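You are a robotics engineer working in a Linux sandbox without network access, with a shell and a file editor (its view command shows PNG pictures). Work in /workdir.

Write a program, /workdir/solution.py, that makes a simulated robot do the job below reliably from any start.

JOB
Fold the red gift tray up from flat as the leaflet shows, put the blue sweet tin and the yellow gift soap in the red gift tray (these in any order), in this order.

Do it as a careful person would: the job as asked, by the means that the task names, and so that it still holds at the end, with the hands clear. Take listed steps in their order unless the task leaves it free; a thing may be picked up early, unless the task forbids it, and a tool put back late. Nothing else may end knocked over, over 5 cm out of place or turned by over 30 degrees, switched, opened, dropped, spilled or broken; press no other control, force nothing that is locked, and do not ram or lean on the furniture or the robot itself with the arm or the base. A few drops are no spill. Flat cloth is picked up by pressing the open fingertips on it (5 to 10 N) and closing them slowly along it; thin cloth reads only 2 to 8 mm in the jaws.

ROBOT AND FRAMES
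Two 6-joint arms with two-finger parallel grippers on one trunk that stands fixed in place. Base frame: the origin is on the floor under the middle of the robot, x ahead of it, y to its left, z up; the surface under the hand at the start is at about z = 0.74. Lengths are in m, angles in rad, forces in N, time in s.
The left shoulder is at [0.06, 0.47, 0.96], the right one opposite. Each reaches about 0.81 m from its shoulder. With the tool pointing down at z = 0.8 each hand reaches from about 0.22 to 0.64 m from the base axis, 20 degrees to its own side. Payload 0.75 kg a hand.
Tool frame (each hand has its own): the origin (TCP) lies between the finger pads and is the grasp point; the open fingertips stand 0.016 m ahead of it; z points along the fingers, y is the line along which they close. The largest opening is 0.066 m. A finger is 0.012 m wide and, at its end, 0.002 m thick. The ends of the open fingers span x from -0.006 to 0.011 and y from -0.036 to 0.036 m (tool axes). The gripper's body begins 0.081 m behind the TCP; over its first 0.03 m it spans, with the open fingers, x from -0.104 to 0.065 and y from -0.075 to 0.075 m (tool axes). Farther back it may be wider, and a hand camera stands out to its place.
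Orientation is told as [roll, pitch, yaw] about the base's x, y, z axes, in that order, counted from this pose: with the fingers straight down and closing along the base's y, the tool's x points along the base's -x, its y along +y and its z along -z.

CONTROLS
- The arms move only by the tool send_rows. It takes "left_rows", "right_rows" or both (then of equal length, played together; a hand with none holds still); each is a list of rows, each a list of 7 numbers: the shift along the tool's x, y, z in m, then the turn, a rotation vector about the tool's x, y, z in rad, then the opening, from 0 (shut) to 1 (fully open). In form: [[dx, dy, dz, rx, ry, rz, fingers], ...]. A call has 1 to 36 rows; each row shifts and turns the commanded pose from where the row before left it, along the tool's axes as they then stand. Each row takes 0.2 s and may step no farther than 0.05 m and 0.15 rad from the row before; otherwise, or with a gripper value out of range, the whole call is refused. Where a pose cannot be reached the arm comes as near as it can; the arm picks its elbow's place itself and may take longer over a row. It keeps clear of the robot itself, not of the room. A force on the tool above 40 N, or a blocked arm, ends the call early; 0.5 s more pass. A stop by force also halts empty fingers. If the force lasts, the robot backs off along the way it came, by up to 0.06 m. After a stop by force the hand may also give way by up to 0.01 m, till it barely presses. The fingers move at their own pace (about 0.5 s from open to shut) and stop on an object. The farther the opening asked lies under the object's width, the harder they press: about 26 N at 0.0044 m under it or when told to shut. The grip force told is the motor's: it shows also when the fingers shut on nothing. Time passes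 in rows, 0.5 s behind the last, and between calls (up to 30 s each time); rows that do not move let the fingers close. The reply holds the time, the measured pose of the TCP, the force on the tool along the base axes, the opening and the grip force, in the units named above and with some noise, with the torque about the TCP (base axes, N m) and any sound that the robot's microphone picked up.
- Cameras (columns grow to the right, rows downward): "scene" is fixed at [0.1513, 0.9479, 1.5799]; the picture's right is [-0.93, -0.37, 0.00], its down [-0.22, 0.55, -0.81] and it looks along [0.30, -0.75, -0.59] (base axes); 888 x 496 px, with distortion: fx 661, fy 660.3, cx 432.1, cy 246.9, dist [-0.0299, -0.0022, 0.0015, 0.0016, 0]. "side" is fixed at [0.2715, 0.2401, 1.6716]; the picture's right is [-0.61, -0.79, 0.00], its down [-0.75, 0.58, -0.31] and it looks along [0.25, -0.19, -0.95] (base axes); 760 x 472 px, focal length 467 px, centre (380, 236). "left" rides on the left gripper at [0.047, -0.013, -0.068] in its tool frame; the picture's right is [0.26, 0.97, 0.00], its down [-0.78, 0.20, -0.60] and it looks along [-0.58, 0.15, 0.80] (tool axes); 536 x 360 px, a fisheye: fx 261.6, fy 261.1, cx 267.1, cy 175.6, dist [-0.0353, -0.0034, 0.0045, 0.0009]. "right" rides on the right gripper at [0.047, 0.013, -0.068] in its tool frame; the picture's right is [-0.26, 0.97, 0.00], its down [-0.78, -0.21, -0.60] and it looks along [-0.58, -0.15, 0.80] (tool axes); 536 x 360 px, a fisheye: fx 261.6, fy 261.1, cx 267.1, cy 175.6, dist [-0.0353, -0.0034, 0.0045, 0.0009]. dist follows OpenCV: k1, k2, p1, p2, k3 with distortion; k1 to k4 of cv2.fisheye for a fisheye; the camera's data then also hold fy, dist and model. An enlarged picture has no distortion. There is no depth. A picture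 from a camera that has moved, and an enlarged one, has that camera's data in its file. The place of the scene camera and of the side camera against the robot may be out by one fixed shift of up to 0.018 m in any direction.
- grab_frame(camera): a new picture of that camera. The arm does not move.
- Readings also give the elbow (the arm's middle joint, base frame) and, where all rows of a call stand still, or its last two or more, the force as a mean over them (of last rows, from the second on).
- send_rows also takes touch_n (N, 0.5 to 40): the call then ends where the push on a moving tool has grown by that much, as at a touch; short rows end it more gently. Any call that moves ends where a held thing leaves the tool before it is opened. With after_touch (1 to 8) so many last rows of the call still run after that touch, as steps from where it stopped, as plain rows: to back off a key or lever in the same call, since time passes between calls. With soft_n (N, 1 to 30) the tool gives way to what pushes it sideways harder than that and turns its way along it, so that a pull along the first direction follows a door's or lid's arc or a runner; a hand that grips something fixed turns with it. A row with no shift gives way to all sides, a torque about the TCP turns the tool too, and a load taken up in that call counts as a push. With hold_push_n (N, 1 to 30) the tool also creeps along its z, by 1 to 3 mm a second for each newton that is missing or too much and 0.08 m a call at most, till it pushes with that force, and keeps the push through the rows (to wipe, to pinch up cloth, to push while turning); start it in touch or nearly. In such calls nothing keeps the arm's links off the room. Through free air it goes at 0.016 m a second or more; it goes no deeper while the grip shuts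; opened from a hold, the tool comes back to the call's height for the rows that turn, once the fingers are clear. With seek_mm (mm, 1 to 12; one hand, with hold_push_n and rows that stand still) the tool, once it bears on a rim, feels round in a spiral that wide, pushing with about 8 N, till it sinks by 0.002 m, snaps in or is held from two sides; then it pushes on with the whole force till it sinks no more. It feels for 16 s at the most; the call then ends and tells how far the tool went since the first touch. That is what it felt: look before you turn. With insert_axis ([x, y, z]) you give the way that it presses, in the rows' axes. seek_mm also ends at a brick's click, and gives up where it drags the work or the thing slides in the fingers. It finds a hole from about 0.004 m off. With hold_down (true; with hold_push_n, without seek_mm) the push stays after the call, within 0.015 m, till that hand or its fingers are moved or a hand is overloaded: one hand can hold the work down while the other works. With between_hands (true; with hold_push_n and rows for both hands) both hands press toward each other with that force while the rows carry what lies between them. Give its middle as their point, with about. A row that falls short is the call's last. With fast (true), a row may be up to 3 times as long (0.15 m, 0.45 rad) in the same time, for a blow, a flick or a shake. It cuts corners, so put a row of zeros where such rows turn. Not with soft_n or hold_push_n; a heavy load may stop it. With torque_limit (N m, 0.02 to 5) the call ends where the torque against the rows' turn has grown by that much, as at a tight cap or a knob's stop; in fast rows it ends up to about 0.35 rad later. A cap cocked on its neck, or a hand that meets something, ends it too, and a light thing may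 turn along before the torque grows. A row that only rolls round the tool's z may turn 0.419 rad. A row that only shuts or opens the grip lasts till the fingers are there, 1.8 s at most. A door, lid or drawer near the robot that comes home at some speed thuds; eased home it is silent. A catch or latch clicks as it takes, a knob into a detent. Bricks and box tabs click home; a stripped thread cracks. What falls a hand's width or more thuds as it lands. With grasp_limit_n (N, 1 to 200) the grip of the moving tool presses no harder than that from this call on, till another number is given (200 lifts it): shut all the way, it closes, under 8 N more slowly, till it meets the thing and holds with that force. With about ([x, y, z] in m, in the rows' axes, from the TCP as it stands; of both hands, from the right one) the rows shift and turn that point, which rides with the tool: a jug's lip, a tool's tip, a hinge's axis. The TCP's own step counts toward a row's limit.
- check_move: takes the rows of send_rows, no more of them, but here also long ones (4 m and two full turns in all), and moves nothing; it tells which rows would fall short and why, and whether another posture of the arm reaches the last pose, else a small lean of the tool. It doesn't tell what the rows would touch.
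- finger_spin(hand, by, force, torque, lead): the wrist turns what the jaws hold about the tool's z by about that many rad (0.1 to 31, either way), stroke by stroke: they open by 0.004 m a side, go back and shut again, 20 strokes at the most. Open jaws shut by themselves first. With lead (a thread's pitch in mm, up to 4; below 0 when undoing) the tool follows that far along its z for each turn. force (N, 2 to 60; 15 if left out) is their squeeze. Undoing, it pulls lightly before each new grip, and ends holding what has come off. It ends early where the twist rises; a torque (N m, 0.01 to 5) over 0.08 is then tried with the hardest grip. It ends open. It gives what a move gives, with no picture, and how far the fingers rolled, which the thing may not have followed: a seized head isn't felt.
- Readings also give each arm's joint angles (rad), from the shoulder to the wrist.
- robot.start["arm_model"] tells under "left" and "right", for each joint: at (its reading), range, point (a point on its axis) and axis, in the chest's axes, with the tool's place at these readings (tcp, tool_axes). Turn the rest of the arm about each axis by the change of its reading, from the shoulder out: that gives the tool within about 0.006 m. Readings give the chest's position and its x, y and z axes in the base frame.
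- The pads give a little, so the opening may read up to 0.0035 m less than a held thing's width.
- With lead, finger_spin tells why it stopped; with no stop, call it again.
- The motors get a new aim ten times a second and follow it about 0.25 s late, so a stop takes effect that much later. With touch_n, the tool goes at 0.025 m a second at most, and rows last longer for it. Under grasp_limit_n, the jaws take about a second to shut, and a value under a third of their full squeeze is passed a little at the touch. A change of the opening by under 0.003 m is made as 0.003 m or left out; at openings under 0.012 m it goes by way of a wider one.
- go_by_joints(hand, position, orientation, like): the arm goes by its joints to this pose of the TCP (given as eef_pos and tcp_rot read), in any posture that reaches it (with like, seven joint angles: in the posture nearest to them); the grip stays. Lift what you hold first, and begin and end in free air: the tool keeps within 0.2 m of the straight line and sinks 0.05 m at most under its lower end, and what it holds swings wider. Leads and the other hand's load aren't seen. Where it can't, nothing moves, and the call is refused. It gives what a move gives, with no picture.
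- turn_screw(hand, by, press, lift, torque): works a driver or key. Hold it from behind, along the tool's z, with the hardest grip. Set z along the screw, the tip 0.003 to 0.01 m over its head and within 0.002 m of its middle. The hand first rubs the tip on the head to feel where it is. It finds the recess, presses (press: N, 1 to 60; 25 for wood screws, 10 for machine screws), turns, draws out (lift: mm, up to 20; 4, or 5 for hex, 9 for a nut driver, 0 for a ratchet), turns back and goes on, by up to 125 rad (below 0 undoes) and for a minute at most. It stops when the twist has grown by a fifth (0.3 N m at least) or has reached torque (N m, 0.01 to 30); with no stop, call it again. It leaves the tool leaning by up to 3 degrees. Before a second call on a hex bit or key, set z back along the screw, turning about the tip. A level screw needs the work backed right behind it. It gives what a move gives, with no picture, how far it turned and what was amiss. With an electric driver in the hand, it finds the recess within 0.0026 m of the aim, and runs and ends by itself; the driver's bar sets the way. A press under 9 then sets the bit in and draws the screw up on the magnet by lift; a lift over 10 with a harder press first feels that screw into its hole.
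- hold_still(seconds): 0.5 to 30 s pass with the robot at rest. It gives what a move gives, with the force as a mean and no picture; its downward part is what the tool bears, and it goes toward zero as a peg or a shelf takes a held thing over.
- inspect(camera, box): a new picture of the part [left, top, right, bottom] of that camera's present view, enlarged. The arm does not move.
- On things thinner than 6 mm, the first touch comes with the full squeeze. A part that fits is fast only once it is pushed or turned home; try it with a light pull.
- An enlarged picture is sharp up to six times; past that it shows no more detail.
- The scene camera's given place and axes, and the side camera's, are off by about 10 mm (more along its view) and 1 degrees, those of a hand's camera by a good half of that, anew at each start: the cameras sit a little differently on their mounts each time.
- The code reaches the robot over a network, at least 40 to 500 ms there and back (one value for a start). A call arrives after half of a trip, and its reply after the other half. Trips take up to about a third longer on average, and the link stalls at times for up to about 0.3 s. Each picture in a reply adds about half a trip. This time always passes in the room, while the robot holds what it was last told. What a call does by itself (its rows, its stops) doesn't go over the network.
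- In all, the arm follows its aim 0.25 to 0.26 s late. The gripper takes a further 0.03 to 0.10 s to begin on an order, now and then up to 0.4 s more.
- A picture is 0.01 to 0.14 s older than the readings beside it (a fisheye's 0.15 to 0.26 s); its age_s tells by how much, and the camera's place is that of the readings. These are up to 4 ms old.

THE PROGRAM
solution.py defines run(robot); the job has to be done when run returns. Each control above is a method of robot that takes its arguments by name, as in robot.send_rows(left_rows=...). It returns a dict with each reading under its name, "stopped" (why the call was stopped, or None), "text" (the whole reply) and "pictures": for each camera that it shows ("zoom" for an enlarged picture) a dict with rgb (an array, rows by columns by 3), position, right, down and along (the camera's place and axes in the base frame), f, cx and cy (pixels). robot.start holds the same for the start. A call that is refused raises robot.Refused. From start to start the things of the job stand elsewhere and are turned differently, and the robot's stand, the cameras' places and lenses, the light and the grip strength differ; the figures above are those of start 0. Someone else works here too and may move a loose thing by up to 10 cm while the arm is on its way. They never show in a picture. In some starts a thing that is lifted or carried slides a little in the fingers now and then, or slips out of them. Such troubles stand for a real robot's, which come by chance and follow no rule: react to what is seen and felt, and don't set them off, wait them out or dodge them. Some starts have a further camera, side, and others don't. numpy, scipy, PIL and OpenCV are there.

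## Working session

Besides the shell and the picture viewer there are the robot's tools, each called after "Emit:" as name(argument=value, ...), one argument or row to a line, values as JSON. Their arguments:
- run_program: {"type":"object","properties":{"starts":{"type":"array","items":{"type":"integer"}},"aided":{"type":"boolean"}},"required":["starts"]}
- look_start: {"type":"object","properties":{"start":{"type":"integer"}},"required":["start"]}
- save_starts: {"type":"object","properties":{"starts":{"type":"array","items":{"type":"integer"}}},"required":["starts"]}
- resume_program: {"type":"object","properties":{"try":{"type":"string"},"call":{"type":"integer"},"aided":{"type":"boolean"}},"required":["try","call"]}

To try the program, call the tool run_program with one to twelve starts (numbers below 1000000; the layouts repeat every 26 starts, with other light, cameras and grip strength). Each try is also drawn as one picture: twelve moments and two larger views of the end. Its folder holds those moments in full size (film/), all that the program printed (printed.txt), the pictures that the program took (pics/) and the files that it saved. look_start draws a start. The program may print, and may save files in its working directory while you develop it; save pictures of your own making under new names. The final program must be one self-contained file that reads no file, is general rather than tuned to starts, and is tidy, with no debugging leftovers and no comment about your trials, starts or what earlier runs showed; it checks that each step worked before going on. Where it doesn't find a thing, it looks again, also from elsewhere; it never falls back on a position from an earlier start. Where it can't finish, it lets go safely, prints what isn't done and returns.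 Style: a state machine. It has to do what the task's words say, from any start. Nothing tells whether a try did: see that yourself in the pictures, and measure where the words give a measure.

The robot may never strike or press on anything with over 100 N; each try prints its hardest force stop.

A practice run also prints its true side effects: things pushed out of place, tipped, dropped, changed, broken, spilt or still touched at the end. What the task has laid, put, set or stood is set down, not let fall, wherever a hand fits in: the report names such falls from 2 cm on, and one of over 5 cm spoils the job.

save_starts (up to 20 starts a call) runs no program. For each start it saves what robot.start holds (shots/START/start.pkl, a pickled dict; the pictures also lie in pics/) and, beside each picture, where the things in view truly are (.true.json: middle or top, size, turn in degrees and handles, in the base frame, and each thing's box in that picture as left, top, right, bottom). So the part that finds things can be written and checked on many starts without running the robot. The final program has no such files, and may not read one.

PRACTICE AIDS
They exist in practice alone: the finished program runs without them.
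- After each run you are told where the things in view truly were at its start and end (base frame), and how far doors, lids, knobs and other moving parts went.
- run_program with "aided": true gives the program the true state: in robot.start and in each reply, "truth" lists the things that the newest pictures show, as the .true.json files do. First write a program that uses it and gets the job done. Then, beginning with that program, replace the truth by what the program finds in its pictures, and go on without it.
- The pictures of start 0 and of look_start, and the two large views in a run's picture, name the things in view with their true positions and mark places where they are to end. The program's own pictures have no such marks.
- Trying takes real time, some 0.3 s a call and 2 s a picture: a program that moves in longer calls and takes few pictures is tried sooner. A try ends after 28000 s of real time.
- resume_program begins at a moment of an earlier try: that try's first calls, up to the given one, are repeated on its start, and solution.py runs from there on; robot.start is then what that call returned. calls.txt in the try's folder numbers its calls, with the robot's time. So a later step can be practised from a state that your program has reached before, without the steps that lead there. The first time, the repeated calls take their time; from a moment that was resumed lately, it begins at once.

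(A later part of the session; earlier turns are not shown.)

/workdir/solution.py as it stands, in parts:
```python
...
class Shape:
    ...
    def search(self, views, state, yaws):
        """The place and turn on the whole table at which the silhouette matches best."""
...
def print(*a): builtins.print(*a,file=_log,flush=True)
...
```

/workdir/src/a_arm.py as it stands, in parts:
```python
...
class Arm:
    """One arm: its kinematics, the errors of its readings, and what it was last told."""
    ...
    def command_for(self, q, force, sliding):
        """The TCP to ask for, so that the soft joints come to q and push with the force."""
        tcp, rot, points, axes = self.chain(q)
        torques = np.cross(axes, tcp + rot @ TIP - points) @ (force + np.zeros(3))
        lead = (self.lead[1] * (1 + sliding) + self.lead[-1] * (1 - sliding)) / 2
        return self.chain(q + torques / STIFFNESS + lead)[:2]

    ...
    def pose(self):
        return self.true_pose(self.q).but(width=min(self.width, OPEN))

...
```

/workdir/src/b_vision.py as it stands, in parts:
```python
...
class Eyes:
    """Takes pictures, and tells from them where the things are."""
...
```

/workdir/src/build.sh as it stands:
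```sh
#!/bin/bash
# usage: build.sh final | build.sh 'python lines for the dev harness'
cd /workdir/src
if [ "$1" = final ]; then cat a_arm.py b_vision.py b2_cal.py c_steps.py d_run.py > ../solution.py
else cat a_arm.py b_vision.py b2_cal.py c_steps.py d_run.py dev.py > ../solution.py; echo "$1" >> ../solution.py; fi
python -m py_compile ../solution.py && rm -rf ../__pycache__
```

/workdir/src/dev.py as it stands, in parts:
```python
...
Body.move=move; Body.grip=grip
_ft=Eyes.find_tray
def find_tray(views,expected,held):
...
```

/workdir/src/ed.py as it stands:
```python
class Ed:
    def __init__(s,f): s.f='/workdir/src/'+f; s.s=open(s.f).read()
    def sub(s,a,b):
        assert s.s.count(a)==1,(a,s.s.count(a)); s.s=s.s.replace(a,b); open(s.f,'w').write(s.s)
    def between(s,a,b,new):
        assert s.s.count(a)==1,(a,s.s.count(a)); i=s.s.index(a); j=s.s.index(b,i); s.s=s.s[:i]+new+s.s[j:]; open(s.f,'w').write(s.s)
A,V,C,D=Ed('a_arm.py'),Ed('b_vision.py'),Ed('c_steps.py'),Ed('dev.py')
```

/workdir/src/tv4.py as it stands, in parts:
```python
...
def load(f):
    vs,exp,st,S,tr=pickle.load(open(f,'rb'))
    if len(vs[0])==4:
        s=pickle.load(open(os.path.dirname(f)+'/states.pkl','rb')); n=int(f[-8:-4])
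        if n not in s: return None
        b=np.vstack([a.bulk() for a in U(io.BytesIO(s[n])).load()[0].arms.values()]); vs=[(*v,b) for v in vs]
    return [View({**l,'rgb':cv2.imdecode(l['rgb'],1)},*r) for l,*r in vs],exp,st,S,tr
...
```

```bash
cd /workdir; W=200 ./lg 070_start2 | grep -v "^\[.*STATE" | head -40 | cut -c1-170; ./lg 070_start2 113 140; ./lg 070_start2 245 270
```

```text
   EXTRA 15 ['L out of reach, approached as far as the arm can: row 6 (row 6: the arm is stretched; short by 0.003 m and 0.052 rad)']
calibrate: the blank was seen too seldom
CAL 20 misfit 1.15 l [ 0.6  0.2 -0.  -1.6 -0.1  3. ] [-0. -2.  1.  2.  3. -0.] r [-0.4 -0.1  0.2 -0.5  1.2 -0.5] [-0.  2. -2. -3.  6.  2.]
[95 214s] SEEN (492,-50,24)  0.99  TRUE (494,-47,24) 
[113 249s] SEEN (492,-49,24)  0.99  TRUE (494,-47,24) 
[123 277s] SEEN (376,-7,2)  1.00  TRUE (378,-5,2) 
raise_wall far wall: the wall is not in the fingers
[158 358s] SEEN (360,-20,3)  1.00  TRUE (362,-18,3) 
[167 381s] SEEN (374,1,2)  1.00  TRUE (375,3,2) 
raise_wall far wall: the wall is not in the fingers
[200 457s] SEEN (359,-22,5)  0.99  TRUE (361,-20,5) 
[209 481s] SEEN (365,2,3)  1.00  TRUE (367,4,3) 
raise_wall far wall: the wall is not in the fingers
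[244 560s] SEEN (341,-10,5)  0.99  TRUE (343,-7,5) 
[253 585s] SEEN (353,-2,7)  0.99  TRUE (354,0,7) 
[261 606s] SEEN (355,-0,7)  0.99  TRUE (357,2,7) 
[269 628s] SEEN (355,-0,7)  1.00  TRUE (357,2,7) 
[277 650s] SEEN (356,1,6)  1.00  TRUE (358,3,7) 
[286 674s] SEEN (357,1,6)  1.00  TRUE (358,3,6) 
[294 696s] SEEN (357,1,6)  0.99  TRUE (359,3,6) 
[303 719s] SEEN (358,0,6)  1.00  TRUE (359,2,6) 
[312 742s] SEEN (358,-0,6)  0.99  TRUE (359,2,6) 
[320 764s] SEEN (358,0,5)  1.00  TRUE (360,2,6) 
[328 785s] SEEN (360,1,5)  1.00  TRUE (362,3,5) 
[337 808s] SEEN (359,-0,5)  0.99  TRUE (361,2,5) 
Gave up at "drag_blank far wall". Not done: raise_wall far wall, raise_wall near wall, fold_ear right near wall, fold_ear right far wall, fold_ear left near wall, fold_ea
[349 832s] END (361,2,5) 
114 drag_blank:1185 fly (494,-47,24) |l 0,177,28 e1,-2,6 F3,-7,-2 w0.0 |r -4,-178,20 e0,3,-2 F-10,-1,0 w0.0
115 drag_blank:1186 (494,-47,24) |l -4,184,1 e-2,5,0 F-1,7,10 w0.0 |r -5,-179,-1 e-2,3,-2 F6,0,14 w0.0
116 drag_blank:1191 (381,-6,3) |l -4,193,1 e-4,3,0 F6,-8,6 w0.0 |r -12,-173,1 e5,-2,1 F12,0,11 w0.0
117 drag_blank:1192 creep (378,-5,2) |l -5,192,1 e-8,6,0 F-6,6,7 w0.0 |r -12,-174,1 e5,-3,1 F12,0,9 w0.0
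118 drag_blank:1192 creep (378,-5,2) |l -4,191,2 e-11,8,1 F-10,9,9 w0.0 |r -12,-174,1 e4,-4,1 F10,-3,12 w0.0
119 drag_blank:1195 rise (378,-5,2) |l -7,193,106 e-4,1,6 F-1,1,-6 w0.0 |r -11,-175,101 e2,-1,1 F-1,0,-6 w0.0
120 look:1042 park (378,-5,2) |l -69,260,195 e0,2,5 F-3,4,-4 w65.9 |r -83,-243,189 e3,-1,-1 F2,2,-2 w65.9
[123 277s] SEEN (376,-7,2) g552 1.00 TRUE (378,-5,2) 
[123 277s] STATE raise_wall far wall
124 pinch_up:1279 fly (378,-5,2) |l 91,79,35 e-1,2,5 F-4,3,-1 w65.9 |r 93,-77,33 e1,3,3 F-4,-1,1 w65.9
125 pinch_up:1280 land (378,-5,2) |l 92,78,22 e0,2,6 F1,0,-1 w65.9 |r 94,-77,20 e2,2,3 F-8,-6,2 w65.9
126 pinch_up:1280 land (378,-5,2) |l 89,80,4 e-3,4,0 F-8,6,2 w65.5 |r 93,-79,3 e1,1,-1 F-7,-6,6 w65.9
127 pinch_up:1280 land (378,-5,2) |l 93,78,19 e-2,2,2 F-3,1,-2 w65.9
128 pinch_up:1280 land (378,-5,2) |l 92,81,4 e-2,4,0 F8,-6,5 w65.5
129 pinch_up:1282 (378,-5,2) |l 89,83,2 e-3,3,0 F7,-5,9 w65.5 |r 93,-79,2 e0,-1,0 F-5,-5,15 w65.9
130 pinch_up:1285 grip (377,-5,3) |l 92,82,2 e-3,3,0 F3,-5,9 w60.1
131 pinch_up:1286 sweep (376,-6,3) |l 93,84,3 e0,4,0 F11,-8,5 w55.4
132 pinch_up:1287 sweep (375,-6,4) |l 91,83,4 e-4,5,-1 F9,-5,6 w41.7
133 pinch_up:1288 (375,-6,4) |r 93,-81,2 e0,0,0 F11,6,16 w65.9
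134 pinch_up:1289 grip (375,-6,4) |r 91,-81,2 e-3,0,0 F4,1,18 w60.1
135 pinch_up:1290 (375,-6,4) |l 91,83,5 e0,0,1 F8,-7,0 w41.3
136 pinch_up:1291 (375,-7,4) |l 92,83,20 e1,-1,7 F1,-1,-1 w65.9
137 pinch_up:1295 sweep (373,-7,4) |r 79,-79,11 e-12,1,-4 F10,4,18 w40.6
138 pinch_up:1296 sweep (374,-6,4) |r 72,-78,18 e-9,3,-7 F7,0,21 w39.4
139 raise_wall:1209 (373,-6,4) |l 76,69,28 e-1,2,3 F-9,6,-1 w44.9
140 raise_wall:1212 grip (373,-6,4) |l 76,69,28 e0,2,3 F1,0,-1 w0.0
245 drag_blank:1185 fly (343,-7,5) |l 0,177,30 e2,-1,8 F2,-4,-1 w0.0 |r -4,-182,25 e-1,1,3 F-4,-3,-2 w0.0
246 drag_blank:1186 (343,-7,5) |l -4,182,2 e-3,5,0 F-2,5,4 w0.0 |r -6,-183,0 e-3,0,-1 F-5,-1,11 w0.0
247 drag_blank:1191 (354,0,7) |l 41,186,4 e1,5,3 F-2,1,3 w0.0 |r -6,-182,1 e-2,0,0 F-8,-4,5 w0.0
248 drag_blank:1192 creep (354,0,7) |l 42,183,4 e2,6,3 F-5,6,3 w0.0 |r -4,-182,1 e-2,-1,0 F-9,-5,4 w0.0
249 drag_blank:1195 rise (354,0,7) |l 42,183,108 e0,0,8 F-1,1,-7 w0.0 |r -3,-182,102 e2,1,2 F-2,0,-6 w0.0
250 look:1042 park (354,0,7) |l -22,256,197 e1,2,7 F1,-1,-1 w65.9 |r -81,-242,192 e3,0,2 F2,1,-2 w65.9
[253 585s] SEEN (353,-2,7) g499 0.99 TRUE (354,0,7) 
[253 585s] STATE drag_blank far wall
254 drag_blank:1185 fly (354,0,7) |l 1,174,28 e2,-5,6 F3,-4,-3 w0.0 |r -3,-183,26 e0,-1,4 F-6,-5,-1 w0.0
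255 drag_blank:1186 (355,0,7) |l -5,180,1 e-3,2,0 F1,-1,2 w0.0 |r -8,-185,0 e-5,-3,-1 F-9,-6,11 w0.0
256 drag_blank:1191 (357,1,7) |l 37,181,7 e0,3,5 F-6,6,2 w0.0 |r -8,-185,1 e1,1,0 F1,1,8 w0.0
257 drag_blank:1195 rise (357,2,7) |l 37,181,107 e0,2,7 F-1,2,-7 w0.0 |r -8,-185,100 e0,0,0 F2,-1,-7 w0.0
258 look:1042 park (357,2,7) |l -26,255,196 e0,2,6 F0,1,-2 w65.9 |r -84,-244,191 e3,-1,1 F3,2,-1 w65.9
[261 606s] SEEN (355,0,7) g499 0.99 TRUE (357,2,7) 
[261 606s] STATE drag_blank far wall
262 drag_blank:1185 fly (357,2,7) |l 0,177,28 e1,-1,7 F1,-1,-3 w0.0 |r -1,-181,19 e2,1,-2 F2,-1,-2 w0.0
263 drag_blank:1186 (357,2,7) |l -4,181,2 e-2,3,0 F1,1,7 w0.0 |r -4,-182,0 e-1,0,-1 F3,0,12 w0.0
264 drag_blank:1191 (357,2,7) |l 38,181,6 e1,3,5 F-6,5,2 w0.0 |r -5,-182,0 e1,1,0 F9,5,9 w0.0
265 drag_blank:1195 rise (357,2,7) |l 35,182,107 e-3,1,7 F-1,1,-6 w0.0 |r -3,-181,103 e1,1,3 F0,-1,-7 w0.0
266 look:1042 park (357,2,7) |l -26,256,196 e0,3,6 F-1,0,-1 w65.9 |r -86,-243,189 e1,1,-1 F2,0,-3 w65.9
[269 628s] SEEN (355,0,7) g498 1.00 TRUE (357,2,7) 
[269 628s] STATE drag_blank far wall
270 drag_blank:1185 fly (357,2,7) |l 2,174,27 e3,-4,5 F4,-5,-4 w0.0 |r -6,-183,23 e-3,-1,2 F-2,-1,0 w0.0
```

```bash
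cd /workdir; cat > src/k6.py <<'E'
import sys,pickle,io,re,glob
exec(open('/workdir/solution.py').read().split("_log=open")[0])
class U(pickle.Unpickler):
    def persistent_load(self,k): return None if k=='robot' else globals()[k]
for d in sorted(glob.glob('/workdir/runs/'+sys.argv[1]+'*')):
    S=pickle.load(open(d+'/states.pkl','rb')); n=sorted(S)[len(S)//2]; job=U(io.BytesIO(S[n])).load()[0]
    L=open(d+'/log.txt').read().split('\n')
    for h,a in job.arms.items():
        def ez(w): 
            z=[int(m[1]) for l in L if f' {w} ' in l and 'calibrate' not in l for m in [re.search(r'\|'+h[0]+r' \S+ e\S+,\S+,(-?\d+) ',l)] if m]
            return f'{w} {np.mean(z):.1f}±{np.std(z):.1f}'
        print(d[-8:],h[0],'mean',((a.lead[1]+a.lead[-1])*500).round(),'lag',((a.lead[1]-a.lead[-1])*500).round(),ez('fly'),ez('park'),ez('rise'))
E
python src/k6.py 070
```

```text
_start10 l mean [-1. -4. -1.  4. -4. -3.] lag [ 3. 18.  7.  6.  8.  1.] fly -0.2±1.8 park 0.0±1.1 rise -2.0±2.4
_start10 r mean [ -1. -13.  -0.   8.  -2.  -6.] lag [ 3.  6.  8. 10.  6.  3.] fly 0.5±4.6 park -3.2±2.8 rise -8.5±0.5
_start17 l mean [-1. -8. -2.  2. -0. -5.] lag [ 3. 14.  6.  4.  4.  5.] fly 1.1±3.3 park -1.9±2.9 rise -6.7±1.3
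_start17 r mean [-1. -7. -2.  1. -3. -1.] lag [ 3. 21.  6.  3.  7.  5.] fly 0.2±1.7 park 1.0±1.0 rise 0.7±0.7
0_start2 l mean [-1.  1. -8. -9.  2.  3.] lag [ 3. 22.  1. -4.  2.  5.] fly 5.3±2.1 park 6.4±0.6 rise 7.9±1.0
0_start2 r mean [ -1.  -4.   3. -13.  -8.   7.] lag [ 3. 18. 11. -0. 12. -1.] fly 0.7±2.1 park 0.8±1.2 rise 1.4±1.5
0_start3 l mean [-1. -7.  1. -5. -2.  3.] lag [ 3. 15.  9. -2.  6. -1.] fly -0.9±3.3 park -1.0±1.4 rise -1.7±2.4
0_start3 r mean [-1. -4.  1.  6.  0. -7.] lag [ 3. 12.  9.  8.  4.  6.] fly 0.1±1.6 park -2.2±2.0 rise -3.5±0.5
0_start4 l mean [-1. -1. -5.  3.  4. -3.] lag [ 3. 21.  3. 11. -0.  7.] fly 0.6±3.0 park 0.4±1.7 rise -1.0±0.0
0_start4 r mean [-1. -0. -2. -6.  1.  4.] lag [ 3. 16.  6.  3.  3.  6.] fly -0.6±3.3 park -1.0±1.4 rise 0.0±0.0
0_start5 l mean [-1. -0. -5.  4.  6.  7.] lag [ 3. 22.  3.  2. -2.  2.] fly -1.2±4.6 park -0.2±1.1 rise -1.0±1.0
0_start5 r mean [-1. -5. -2. -1. -0.  2.] lag [ 3. 17.  6.  7.  4.  6.] fly 0.3±2.2 park 0.8±1.1 rise 2.0±0.0
0_start6 l mean [-1. -3. -1.  1. -4. -2.] lag [ 3. 19.  7.  6.  8.  7.] fly 0.3±2.6 park -0.3±1.1 rise -1.0±3.0
0_start6 r mean [-1. -6. -1.  5. -0. -4.] lag [ 3. 17.  7.  8.  4.  1.] fly -0.6±4.0 park -0.9±2.3 rise -5.0±0.0
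0_start8 l mean [-1. -5. -0.  5. -7. -8.] lag [ 3. 16.  8. 12. 11. 12.] fly 0.8±5.6 park -0.4±3.1 rise -6.0±2.2
0_start8 r mean [ -1. -10.   4.   5.  -6.   1.] lag [ 3. 18. 12.  6. 10.  5.] fly 1.1±4.0 park -1.2±1.8 rise -4.5±0.5
```

```bash
cd /workdir; W=150 ./lg 070_start8 | head -12; ./lg 070_start8 127 140; ./lg 070_start8 162 170;  ./lg 070_start17 146 158;./lg 070_start17 181 189; grep CAL runs/070_start17/log.txt
```

```text
[0 0s] STATE calibrate
CAL 18 misfit 0.73 l [ 0.1  0.2 -0.4 -1.1 -1.8  2.7] [ 1. -0. -1.  3. -3. -5.] r [-0.7  0.1 -0.5  2.6 -2.8  2.8] [-1. -1. -1.  0. -2. -4.]
[48 116s] SEEN (431,30,22)  1.00  TRUE (419,28,22) 
[48 116s] STATE set_aside yellow gift soap
[67 154s] SEEN (431,30,22)  1.00  TRUE (419,28,22) 
[67 154s] STATE drag_blank far wall
[79 184s] SEEN (390,4,6)  0.99  TRUE (379,2,6) 
[79 184s] STATE drag_blank far wall
[91 212s] SEEN (382,1,2)  0.98  TRUE (371,-1,2) 
[91 212s] STATE raise_wall far wall
   EXTRA 121 ['LOST']
[129 332s] SEEN (426,-4,0) F87 0.99  TRUE (414,-6,0) F85
130 pinch_up:1279 fly (414,-6,0) F85 |l -81,77,41 e2,-3,12 F-1,1,2 w66.0 |r -79,-73,39 e3,3,9 F0,0,0 w65.7
131 pinch_up:1280 land (414,-6,0) F85 |l -80,77,27 e2,-3,10 F2,-1,1 w66.0 |r -80,-74,23 e2,2,6 F-2,-2,0 w65.7
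132 pinch_up:1280 land (414,-6,0) F85 |l -83,80,7 e-1,0,2 F2,-3,0 w66.0 |r -81,-76,5 e1,0,0 F3,3,2 w65.3
133 pinch_up:1282 (414,-6,0) F85 |l -88,84,3 e-5,4,-2 F-5,5,9 w65.7 |r -81,-77,3 e0,-1,0 F-4,-5,12 w65.3
134 pinch_up:1285 grip (414,-6,0) F85 |l -90,82,3 e-7,2,-2 F-4,3,7 w41.9
135 pinch_up:1286 sweep (414,-6,0) F85 |l -89,82,3 e-8,2,-3 F-8,7,13 w38.9
136 pinch_up:1287 sweep (414,-6,0) F85 |l -88,82,5 e-8,2,-4 F-10,9,14 w38.9
137 pinch_up:1288 (415,-6,0) F85 |r -82,-77,3 e0,-1,0 F-8,-8,19 w65.3
138 pinch_up:1289 grip (415,-6,0) F85 |r -79,-76,4 e2,0,0 F-1,-2,16 w41.3
139 pinch_up:1290 (415,-6,0) F85 |l -90,82,5 e0,0,0 F5,-6,2 w39.6
140 pinch_up:1291 (415,-6,0) F85 |l -91,82,11 e-2,0,-2 F3,-3,-3 w65.3
163 pinch_up:1279 fly (419,-4,0) F85 |l -80,78,37 e3,-2,8 F-3,3,0 w65.7 |r -80,-72,35 e2,4,6 F2,2,1 w66.0
164 pinch_up:1280 land (419,-4,0) F85 |l -81,78,24 e2,-2,7 F-1,1,2 w65.7 |r -81,-73,22 e2,3,5 F3,3,0 w66.0
165 pinch_up:1280 land (419,-4,0) F85 |l -84,80,5 e-2,0,0 F1,-2,-1 w65.7 |r -83,-77,4 e0,-1,0 F1,1,4 w66.0
166 pinch_up:1282 (419,-4,0) F85 |l -87,82,3 e-3,2,-1 F0,-2,13 w65.3 |r -82,-78,3 e0,-1,0 F0,0,14 w65.7
167 pinch_up:1285 grip (419,-4,0) F85 |l -86,82,3 e-2,3,-1 F3,-3,11 w52.8
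168 pinch_up:1286 sweep (419,-4,0) F85 |l -87,82,3 e-5,2,-1 F-9,8,18 w50.8
169 pinch_up:1287 sweep (419,-4,0) N6 F85 |l -86,82,5 e-5,2,-1 F-8,8,17 w50.5
170 pinch_up:1288 (419,-4,0) N7 F85 |r -82,-78,3 e1,-1,0 F-7,-6,18 w65.7
146 look:1042 park (428,-3,0) F85 |l -127,251,192 e1,-2,2 F6,-6,-1 w66.0
[149 411s] SEEN (427,-3,0) F87 g515 0.99 TRUE (428,-3,0) F85
[149 411s] STATE raise_wall near wall
150 pinch_up:1279 fly (428,-3,0) F85 |l -93,75,39 e3,-2,9 F0,1,-1 w66.0 |r -94,-79,29 e1,0,0 F1,0,0 w66.0
151 pinch_up:1280 land (428,-3,0) F85 |l -93,75,26 e3,-2,9 F-2,4,1 w66.0 |r -93,-79,19 e1,-1,2 F-2,-3,0 w66.0
152 pinch_up:1280 land (428,-3,0) F85 |l -96,78,6 e0,0,1 F0,1,0 w66.0 |r -95,-81,5 e0,-2,0 F-1,-3,5 w66.0
153 pinch_up:1282 (428,-3,0) F85 |l -99,80,3 e-3,2,-1 F-2,1,10 w66.0 |r -95,-82,3 e0,-1,0 F1,2,17 w65.8
154 pinch_up:1285 grip (428,-3,0) F85 |l -100,79,3 e-4,1,-1 F2,-2,11 w50.7
155 pinch_up:1286 sweep (428,-3,0) F85 |l -96,79,3 e-2,1,-1 F-4,4,13 w40.1
156 pinch_up:1287 sweep (428,-3,0) F85 |l -95,79,5 e-2,1,-2 F-5,3,11 w40.1
157 pinch_up:1288 (428,-3,0) F85 |r -95,-82,3 e0,-1,0 F-8,-7,21 w65.6
158 pinch_up:1289 grip (428,-3,0) F85 |r -93,-82,3 e2,-1,-1 F-6,-6,20 w62.1
183 pinch_up:1279 fly (430,-2,1) F85 |l -95,77,35 e0,-1,6 F-5,6,0 w66.0 |r -95,-79,30 e0,-2,1 F-3,-3,0 w66.0
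184 pinch_up:1280 land (430,-2,1) F85 |l -94,77,22 e1,-2,5 F-2,2,2 w66.0 |r -95,-78,18 e0,0,1 F-2,-2,0 w66.0
185 pinch_up:1280 land (430,-2,1) F85 |l -96,79,4 e-1,1,-1 F-2,3,3 w66.0 |r -95,-79,5 e1,-2,0 F-2,-5,7 w66.0
186 pinch_up:1282 (430,-2,1) F85 |l -97,80,2 e-1,1,0 F1,0,13 w66.0 |r -95,-79,3 e0,0,0 F2,1,16 w65.8
187 pinch_up:1285 grip (430,-2,1) F85 |l -96,81,2 e0,1,0 F2,1,12 w56.8
188 pinch_up:1286 sweep (430,-2,1) F85 |l -96,81,3 e-3,1,0 F-6,9,19 w56.6
189 pinch_up:1287 sweep (430,-2,1) N7 F85 |l -96,81,5 e-2,1,0 F-7,9,20 w56.4
CAL 20 misfit 0.71 l [-0.4 -0.4  0.1  1.1  1.4  1.9] [ 1.  0. -2.  1.  1.  6.] r [ 0.4 -0.1  0.5 -0.2 -1.1 -0.8] [-0. -2.  1.  3. -1.  2.]
```

```bash
cd /workdir/src; cat > e.py <<'E'
from ed import *
D.sub("_ft=Eyes.find_tray","""_ll=Arm.learn_lag; DEV['lag']=[]
def learn_lag(self):
    DEV['lag'].append((DEV['n'],self.hand,self.q_goal.copy(),self.q.copy(),self.sliding.copy(),self.command_for(self.q_goal,0.0,self.sliding),self.lead_of(self.sliding) if hasattr(self,'lead_of') else (self.lead[1]*(1+self.sliding)+self.lead[-1]*(1-self.sliding))/2,self.pose.tip-self.goal.tip,self.goal.tip))
    pickle.dump(DEV['lag'],open('lag.pkl','wb')); _ll(self)
Arm.learn_lag=learn_lag
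_ft=Eyes.find_tray""")
E
python e.py; ./build.sh "
def probe(self):
    tray=Frame(0.4,0,0)
    for k in range(2):
      for side,x in ((1,0.375),(-1,0.425)):
        T=Frame(x,0,0)
        self.body.fly({h:Pose(T.at(side*0.127,SIDE[h]*0.078,0.06),across_wall(T,h,side,0.08,WALL_TILT,-1),OPEN).by_finger(side*T.across) for h in HANDS},0.12)
        self.park()
        self.body.fly({h:leaning_home(self.arms[h],T.at(0,SIDE[h]*0.18,0.06),0.3) for h in HANDS},0.12)
        self.park()
      self.body.fly({'left':on_wall(tray,'left',-1,0.055,1.5,0.3,1).but(UP*0.03),'right':on_ear(tray,'right',1,1.5,0,1).but(UP*0.03)},0.12)
      self.park()
    return ('done',)
Job.survey=probe"; ls /workdir/runs | tail -1
```

```text
070_start8
```

Emit:
run_program(
  starts=[2,8,17,10],
)

```text
start 2: the program ran to its end; ended at 207 s after 63 calls; force stops 0; side effects: none; picture: runs/071_start2/film.png
truly, at the start (base frame, m): red gift tray middle [0.494, -0.047, 0.741], turned -66.0 degrees; blue sweet tin middle [0.491, 0.455, 0.76], turned -33.0 degrees; red gift tray inside top [0.497, -0.045, 0.742], turned -66.0 degrees; yellow gift soap middle [0.352, -0.235, 0.756], turned 67.0 degrees; red gift tray front wall middle [0.405, -0.086, 0.741], turned to 0.0 degrees (shut 90.0, open 0.0); red gift tray left front ear middle [0.352, 0.038, 0.741], turned to 0.0 degrees (shut 90.0, open 0.0); red gift tray right front ear middle [0.46, -0.209, 0.741], turned to 0.0 degrees (shut 90.0, open 0.0); red gift tray left outer wall middle [0.44, 0.074, 0.741], turned to 0.0 degrees (shut 90.0, open 0.0); red gift tray right outer wall middle [0.547, -0.168, 0.741], turned to 0.0 degrees (shut 90.0, open 0.0); red gift tray left inner wall middle [0.418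, 0.125, 0.741], turned to 0.0 degrees (shut 90.0, open 0.0); red gift tray left wall top middle [0.429, 0.1, 0.741], turned to 0.0 degrees (shut 90.0, open 0.0); red gift tray right wall top middle [0.558, -0.194, 0.741], turned to 0.0 degrees (shut 90.0, open 0.0); red gift tray right inner wall middle [0.569, -0.219, 0.741], turned to 0.0 degrees (shut 90.0, open 0.0); red gift tray back wall middle [0.582, -0.008, 0.741], turned to 0.0 degrees (shut 90.0, open 0.0); red gift tray left back ear middle [0.527, 0.115, 0.741], turned to 0.0 degrees (shut 90.0, open 0.0); red gift tray right back ear middle [0.635, -0.132, 0.741], turned to 0.0 degrees (shut 90.0, open 0.0)
truly, at the end (base frame, m): red gift tray middle [0.494, -0.047, 0.741], turned -66.0 degrees; blue sweet tin middle [0.491, 0.455, 0.76], turned -33.0 degrees; red gift tray inside top [0.497, -0.045, 0.742], turned -66.0 degrees; yellow gift soap middle [0.352, -0.235, 0.756], turned 67.0 degrees; red gift tray right front ear middle [0.46, -0.209, 0.741], turned to 0.0 degrees (shut 90.0, open 0.0); red gift tray left inner wall middle [0.418, 0.125, 0.741], turned to 0.0 degrees (shut 90.0, open 0.0); red gift tray front wall middle [0.405, -0.086, 0.741], turned to 0.0 degrees (shut 90.0, open 0.0); red gift tray left wall top middle [0.429, 0.1, 0.741], turned to 0.0 degrees (shut 90.0, open 0.0); red gift tray left front ear middle [0.352, 0.038, 0.741], turned to 0.0 degrees (shut 90.0, open 0.0); red gift tray left outer wall middle [0.44, 0.074, 0.741], turned to 0.0 degrees (shut 90.0, open 0.0); red gift tray right outer wall middle [0.547, -0.168, 0.741], turned to 0.0 degrees (shut 90.0, open 0.0); red gift tray right wall top middle [0.558, -0.194, 0.741], turned to 0.0 degrees (shut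 90.0, open 0.0); red gift tray left back ear middle [0.527, 0.115, 0.741], turned to 0.0 degrees (shut 90.0, open 0.0); red gift tray right inner wall middle [0.569, -0.219, 0.741], turned to 0.0 degrees (shut 90.0, open 0.0); red gift tray right back ear middle [0.635, -0.132, 0.741], turned to 0.0 degrees (shut 90.0, open 0.0); ring pad middle [0.38, 0.605, 0.758], turned -90.0 degrees
truly, parts that move: red gift tray front wall turns from 90 (shut) to 0 (open) degrees: 0 at the start, 0 to 0 on the way, 0 at the end; red gift tray left front ear turns from 90 (shut) to 0 (open) degrees: 0 at the start, 0 to 0 on the way, 0 at the end; red gift tray right front ear turns from 90 (shut) to 0 (open) degrees: 0 at the start, 0 to 0 on the way, 0 at the end; red gift tray left outer wall turns from 90 (shut) to 0 (open) degrees: 0 at the start, 0 to 0 on the way, 0 at the end; red gift tray right outer wall turns from 90 (shut) to 0 (open) degrees: 0 at the start, 0 to 0 on the way, 0 at the end; red gift tray left inner wall turns from 90 (shut) to 0 (open) degrees: 0 at the start, 0 to 0 on the way, 0 at the end; red gift tray left wall top turns from 90 (shut) to 0 (open) degrees: 0 at the start, 0 to 0 on the way, 0 at the end; red gift tray right wall top turns from 90 (shut) to 0 (open) degrees: 0 at the start, 0 to 0 on the way, 0 at the end

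start 8: the program ran to its end; ended at 216 s after 64 calls; force stops 0; side effects: none; picture: runs/071_start8/film.png
truly, at the start (base frame, m): red gift tray middle [0.419, 0.028, 0.741], turned 112.0 degrees; blue sweet tin middle [0.679, 0.221, 0.76], turned 138.0 degrees; red gift tray inside top [0.416, 0.026, 0.742], turned 112.0 degrees; yellow gift soap middle [0.561, -0.246, 0.756], turned -50.0 degrees; watch pillow middle [0.43, 0.695, 0.758], turned -90.0 degrees; ring pad middle [0.43, 0.605, 0.758], turned -90.0 degrees; lantern panel middle [0.609, -0.74, 0.796], turned -90.0 degrees; lantern panel middle [0.646, -0.74, 0.796], turned -90.0 degrees; teal box lid middle [0.575, 0.65, 0.763], turned -90.0 degrees; battery candle middle [0.62, -0.61, 0.768], turned -90.0 degrees; lantern panel middle [0.683, -0.74, 0.796], turned -90.0 degrees; panel rack middle [0.665, -0.74, 0.752], turned -90.0 degrees
truly, at the end (base frame, m): red gift tray middle [0.419, 0.028, 0.741], turned 112.0 degrees; blue sweet tin middle [0.679, 0.221, 0.76], turned 138.0 degrees; red gift tray inside top [0.416, 0.026, 0.742], turned 112.0 degrees; yellow gift soap middle [0.561, -0.246, 0.756], turned -50.0 degrees; red gift tray right inner wall middle [0.349, 0.202, 0.741], turned to 0.0 degrees (shut 90.0, open 0.0); red gift tray right wall top middle [0.359, 0.176, 0.741], turned to 0.0 degrees (shut 90.0, open 0.0); red gift tray right outer wall middle [0.37, 0.15, 0.741], turned to 0.0 degrees (shut 90.0, open 0.0); red gift tray right back ear middle [0.28, 0.117, 0.741], turned to 0.0 degrees (shut 90.0, open 0.0); red gift tray left back ear middle [0.382, -0.133, 0.741], turned to 0.0 degrees (shut 90.0, open 0.0); red gift tray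 right front ear middle [0.457, 0.189, 0.741], turned to 0.0 degrees (shut 90.0, open 0.0); red gift tray left inner wall middle [0.49, -0.147, 0.741], turned to 0.0 degrees (shut 90.0, open 0.0); red gift tray left wall top middle [0.48, -0.121, 0.741], turned to 0.0 degrees (shut 90.0, open 0.0); red gift tray left outer wall middle [0.469, -0.095, 0.741], turned to 0.0 degrees (shut 90.0, open 0.0); red gift tray back wall middle [0.329, -0.009, 0.741], turned to 0.0 degrees (shut 90.0, open 0.0); red gift tray front wall middle [0.509, 0.064, 0.741], turned to 0.0 degrees (shut 90.0, open 0.0); red gift tray left front ear middle [0.559, -0.062, 0.741], turned to 0.0 degrees (shut 90.0, open 0.0)
truly, parts that move: red gift tray right inner wall turns from 90 (shut) to 0 (open) degrees: 0 at the start, 0 to 0 on the way, 0 at the end; red gift tray right wall top turns from 90 (shut) to 0 (open) degrees: 0 at the start, 0 to 0 on the way, 0 at the end; red gift tray right outer wall turns from 90 (shut) to 0 (open) degrees: 0 at the start, 0 to 0 on the way, 0 at the end; red gift tray right front ear turns from 90 (shut) to 0 (open) degrees: 0 at the start, 0 to 0 on the way, 0 at the end; red gift tray left back ear turns from 90 (shut) to 0 (open) degrees: 0 at the start, 0 to 0 on the way, 0 at the end; red gift tray right back ear turns from 90 (shut) to 0 (open) degrees: 0 at the start, 0 to 0 on the way, 0 at the end; red gift tray left inner wall turns from 90 (shut) to 0 (open) degrees: 0 at the start, 0 to 0 on the way, 0 at the end; red gift tray left wall top turns from 90 (shut) to 0 (open) degrees: 0 at the start, 0 to 0 on the way, 0 at the end

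start 17: the program ran to its end; ended at 221 s after 64 calls; force stops 0; side effects: none; picture: runs/071_start17/film.png
truly, at the start (base frame, m): red gift tray middle [0.392, -0.025, 0.741], turned 64.0 degrees; blue sweet tin middle [0.639, 0.362, 0.76], turned 29.0 degrees; red gift tray inside top [0.389, -0.023, 0.742], turned 64.0 degrees; yellow gift soap middle [0.583, -0.303, 0.756], turned -17.0 degrees; red gift tray left front ear middle [0.418, -0.189, 0.741], turned to 0.0 degrees (shut 90.0, open 0.0); red gift tray left wall top middle [0.321, -0.169, 0.741], turned to 0.0 degrees (shut 90.0, open 0.0); red gift tray left inner wall middle [0.309, -0.194, 0.741], turned to 0.0 degrees (shut 90.0, open 0.0); red gift tray left outer wall middle [0.334, -0.143, 0.741], turned to 0.0 degrees (shut 90.0, open 0.0); watch pillow middle [0.38, 0.645, 0.758], turned -90.0 degrees; red gift tray left back ear middle [0.247, -0.104, 0.741], turned to 0.0 degrees (shut 90.0, open 0.0); red gift tray front wall middle [0.479, -0.068, 0.741], turned to 0.0 degrees (shut 90.0, open 0.0); ring pad middle [0.38, 0.555, 0.758], turned -90.0 degrees; red gift tray back wall middle [0.305, 0.018, 0.741], turned to 0.0 degrees (shut 90.0, open 0.0); teal box lid middle [0.525, 0.6, 0.763], turned -90.0 degrees; red gift tray right outer wall middle [0.45, 0.093, 0.741], turned to 0.0 degrees (shut 90.0, open 0.0); red gift tray right front ear middle [0.538, 0.054, 0.741], turned to 0.0 degrees (shut 90.0, open 0.0)
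truly, at the end (base frame, m): red gift tray middle [0.392, -0.025, 0.741], turned 64.0 degrees; blue sweet tin middle [0.639, 0.362, 0.76], turned 29.0 degrees; red gift tray inside top [0.389, -0.023, 0.742], turned 64.0 degrees; yellow gift soap middle [0.583, -0.303, 0.756], turned -17.0 degrees; red gift tray left inner wall middle [0.309, -0.194, 0.741], turned to 0.0 degrees (shut 90.0, open 0.0); red gift tray left wall top middle [0.321, -0.169, 0.741], turned to 0.0 degrees (shut 90.0, open 0.0); red gift tray left outer wall middle [0.334, -0.143, 0.741], turned to 0.0 degrees (shut 90.0, open 0.0); red gift tray right back ear middle [0.366, 0.138, 0.741], turned to 0.0 degrees (shut 90.0, open 0.0); red gift tray left front ear middle [0.418, -0.189, 0.741], turned to 0.0 degrees (shut 90.0, open 0.0); red gift tray left back ear middle [0.247, -0.104, 0.741], turned to 0.0 degrees (shut 90.0, open 0.0); red gift tray right inner wall middle [0.475, 0.144, 0.741], turned to 0.0 degrees (shut 90.0, open 0.0); red gift tray right wall top middle [0.463, 0.119, 0.741], turned to 0.0 degrees (shut 90.0, open 0.0); red gift tray right outer wall middle [0.45, 0.093, 0.741], turned to 0.0 degrees (shut 90.0, open 0.0); red gift tray back wall middle [0.305, 0.018, 0.741], turned to 0.0 degrees (shut 90.0, open 0.0); red gift tray front wall middle [0.479, -0.068, 0.741], turned to 0.0 degrees (shut 90.0, open 0.0); red gift tray right front ear middle [0.538, 0.054, 0.741], turned to 0.0 degrees (shut 90.0, open 0.0)
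truly, parts that move: red gift tray left front ear turns from 90 (shut) to 0 (open) degrees: 0 at the start, 0 to 0 on the way, 0 at the end; red gift tray left wall top turns from 90 (shut) to 0 (open) degrees: 0 at the start, 0 to 0 on the way, 0 at the end; red gift tray left inner wall turns from 90 (shut) to 0 (open) degrees: 0 at the start, 0 to 0 on the way, 0 at the end; red gift tray left outer wall turns from 90 (shut) to 0 (open) degrees: 0 at the start, 0 to 0 on the way, 0 at the end; red gift tray left back ear turns from 90 (shut) to 0 (open) degrees: 0 at the start, 0 to 0 on the way, 0 at the end; red gift tray front wall turns from 90 (shut) to 0 (open) degrees: 0 at the start, 0 to 0 on the way, 0 at the end; red gift tray back wall turns from 90 (shut) to 0 (open) degrees: 0 at the start, 0 to 0 on the way, 0 at the end; red gift tray right outer wall turns from 90 (shut) to 0 (open) degrees: 0 at the start, 0 to 0 on the way, 0 at the end

start 10: the program ran to its end; ended at 198 s after 64 calls; force stops 0; side effects: none; picture: runs/071_start10/film.png
truly, at the start (base frame, m): red gift tray middle [0.468, 0.002, 0.741], turned -63.0 degrees; blue sweet tin middle [0.47, 0.285, 0.76], turned 39.0 degrees; red gift tray inside top [0.471, 0.004, 0.742], turned -63.0 degrees; yellow gift soap middle [0.65, -0.247, 0.756], turned -147.0 degrees; red gift tray left inner wall middle [0.382, 0.17, 0.741], turned to 0.0 degrees (shut 90.0, open 0.0); red gift tray left wall top middle [0.395, 0.145, 0.741], turned to 0.0 degrees (shut 90.0, open 0.0); red gift tray left outer wall middle [0.408, 0.119, 0.741], turned to 0.0 degrees (shut 90.0, open 0.0); red gift tray left back ear middle [0.491, 0.166, 0.741], turned to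 0.0 degrees (shut 90.0, open 0.0); red gift tray left front ear middle [0.321, 0.079, 0.741], turned to 0.0 degrees (shut 90.0, open 0.0); red gift tray back wall middle [0.554, 0.046, 0.741], turned to 0.0 degrees (shut 90.0, open 0.0); red gift tray front wall middle [0.381, -0.042, 0.741], turned to 0.0 degrees (shut 90.0, open 0.0); lantern panel middle [0.609, -0.74, 0.796], turned -90.0 degrees; lantern panel middle [0.646, -0.74, 0.796], turned -90.0 degrees; battery candle middle [0.62, -0.61, 0.768], turned -90.0 degrees; lantern panel middle [0.683, -0.74, 0.796], turned -90.0 degrees; panel rack middle [0.665, -0.74, 0.752], turned -90.0 degrees
truly, at the end (base frame, m): red gift tray middle [0.468, 0.002, 0.741], turned -63.0 degrees; blue sweet tin middle [0.47, 0.285, 0.76], turned 39.0 degrees; red gift tray inside top [0.471, 0.004, 0.742], turned -63.0 degrees; yellow gift soap middle [0.65, -0.247, 0.756], turned -147.0 degrees; red gift tray left inner wall middle [0.382, 0.17, 0.741], turned to 0.0 degrees (shut 90.0, open 0.0); red gift tray left wall top middle [0.395, 0.145, 0.741], turned to 0.0 degrees (shut 90.0, open 0.0); red gift tray right front ear middle [0.444, -0.162, 0.741], turned to 0.0 degrees (shut 90.0, open 0.0); red gift tray left front ear middle [0.321, 0.079, 0.741], turned to 0.0 degrees (shut 90.0, open 0.0); red gift tray left outer wall middle [0.408, 0.119, 0.741], turned to 0.0 degrees (shut 90.0, open 0.0); red gift tray left back ear middle [0.491, 0.166, 0.741], turned to 0.0 degrees (shut 90.0, open 0.0); red gift tray front wall middle [0.381, -0.042, 0.741], turned to 0.0 degrees (shut 90.0, open 0.0); red gift tray right outer wall middle [0.528, -0.116, 0.741], turned to 0.0 degrees (shut 90.0, open 0.0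); red gift tray right wall top middle [0.541, -0.141, 0.741], turned to 0.0 degrees (shut 90.0, open 0.0); red gift tray right inner wall middle [0.553, -0.166, 0.741], turned to 0.0 degrees (shut 90.0, open 0.0); red gift tray back wall middle [0.554, 0.046, 0.741], turned to 0.0 degrees (shut 90.0, open 0.0); red gift tray right back ear middle [0.614, -0.075, 0.741], turned to 0.0 degrees (shut 90.0, open 0.0)
truly, parts that move: red gift tray left inner wall turns from 90 (shut) to 0 (open) degrees: 0 at the start, 0 to 0 on the way, 0 at the end; red gift tray left wall top turns from 90 (shut) to 0 (open) degrees: 0 at the start, 0 to 0 on the way, 0 at the end; red gift tray left outer wall turns from 90 (shut) to 0 (open) degrees: 0 at the start, 0 to 0 on the way, 0 at the end; red gift tray left back ear turns from 90 (shut) to 0 (open) degrees: 0 at the start, 0 to 0 on the way, 0 at the end; red gift tray left front ear turns from 90 (shut) to 0 (open) degrees: 0 at the start, 0 to 0 on the way, 0 at the end; red gift tray back wall turns from 90 (shut) to 0 (open) degrees: 0 at the start, 0 to 0 on the way, 0 at the end; red gift tray front wall turns from 90 (shut) to 0 (open) degrees: 0 at the start, 0 to 0 on the way, 0 at the end; red gift tray right front ear turns from 90 (shut) to 0 (open) degrees: 0 at the start, 0 to 0 on the way, 0 at the end
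```

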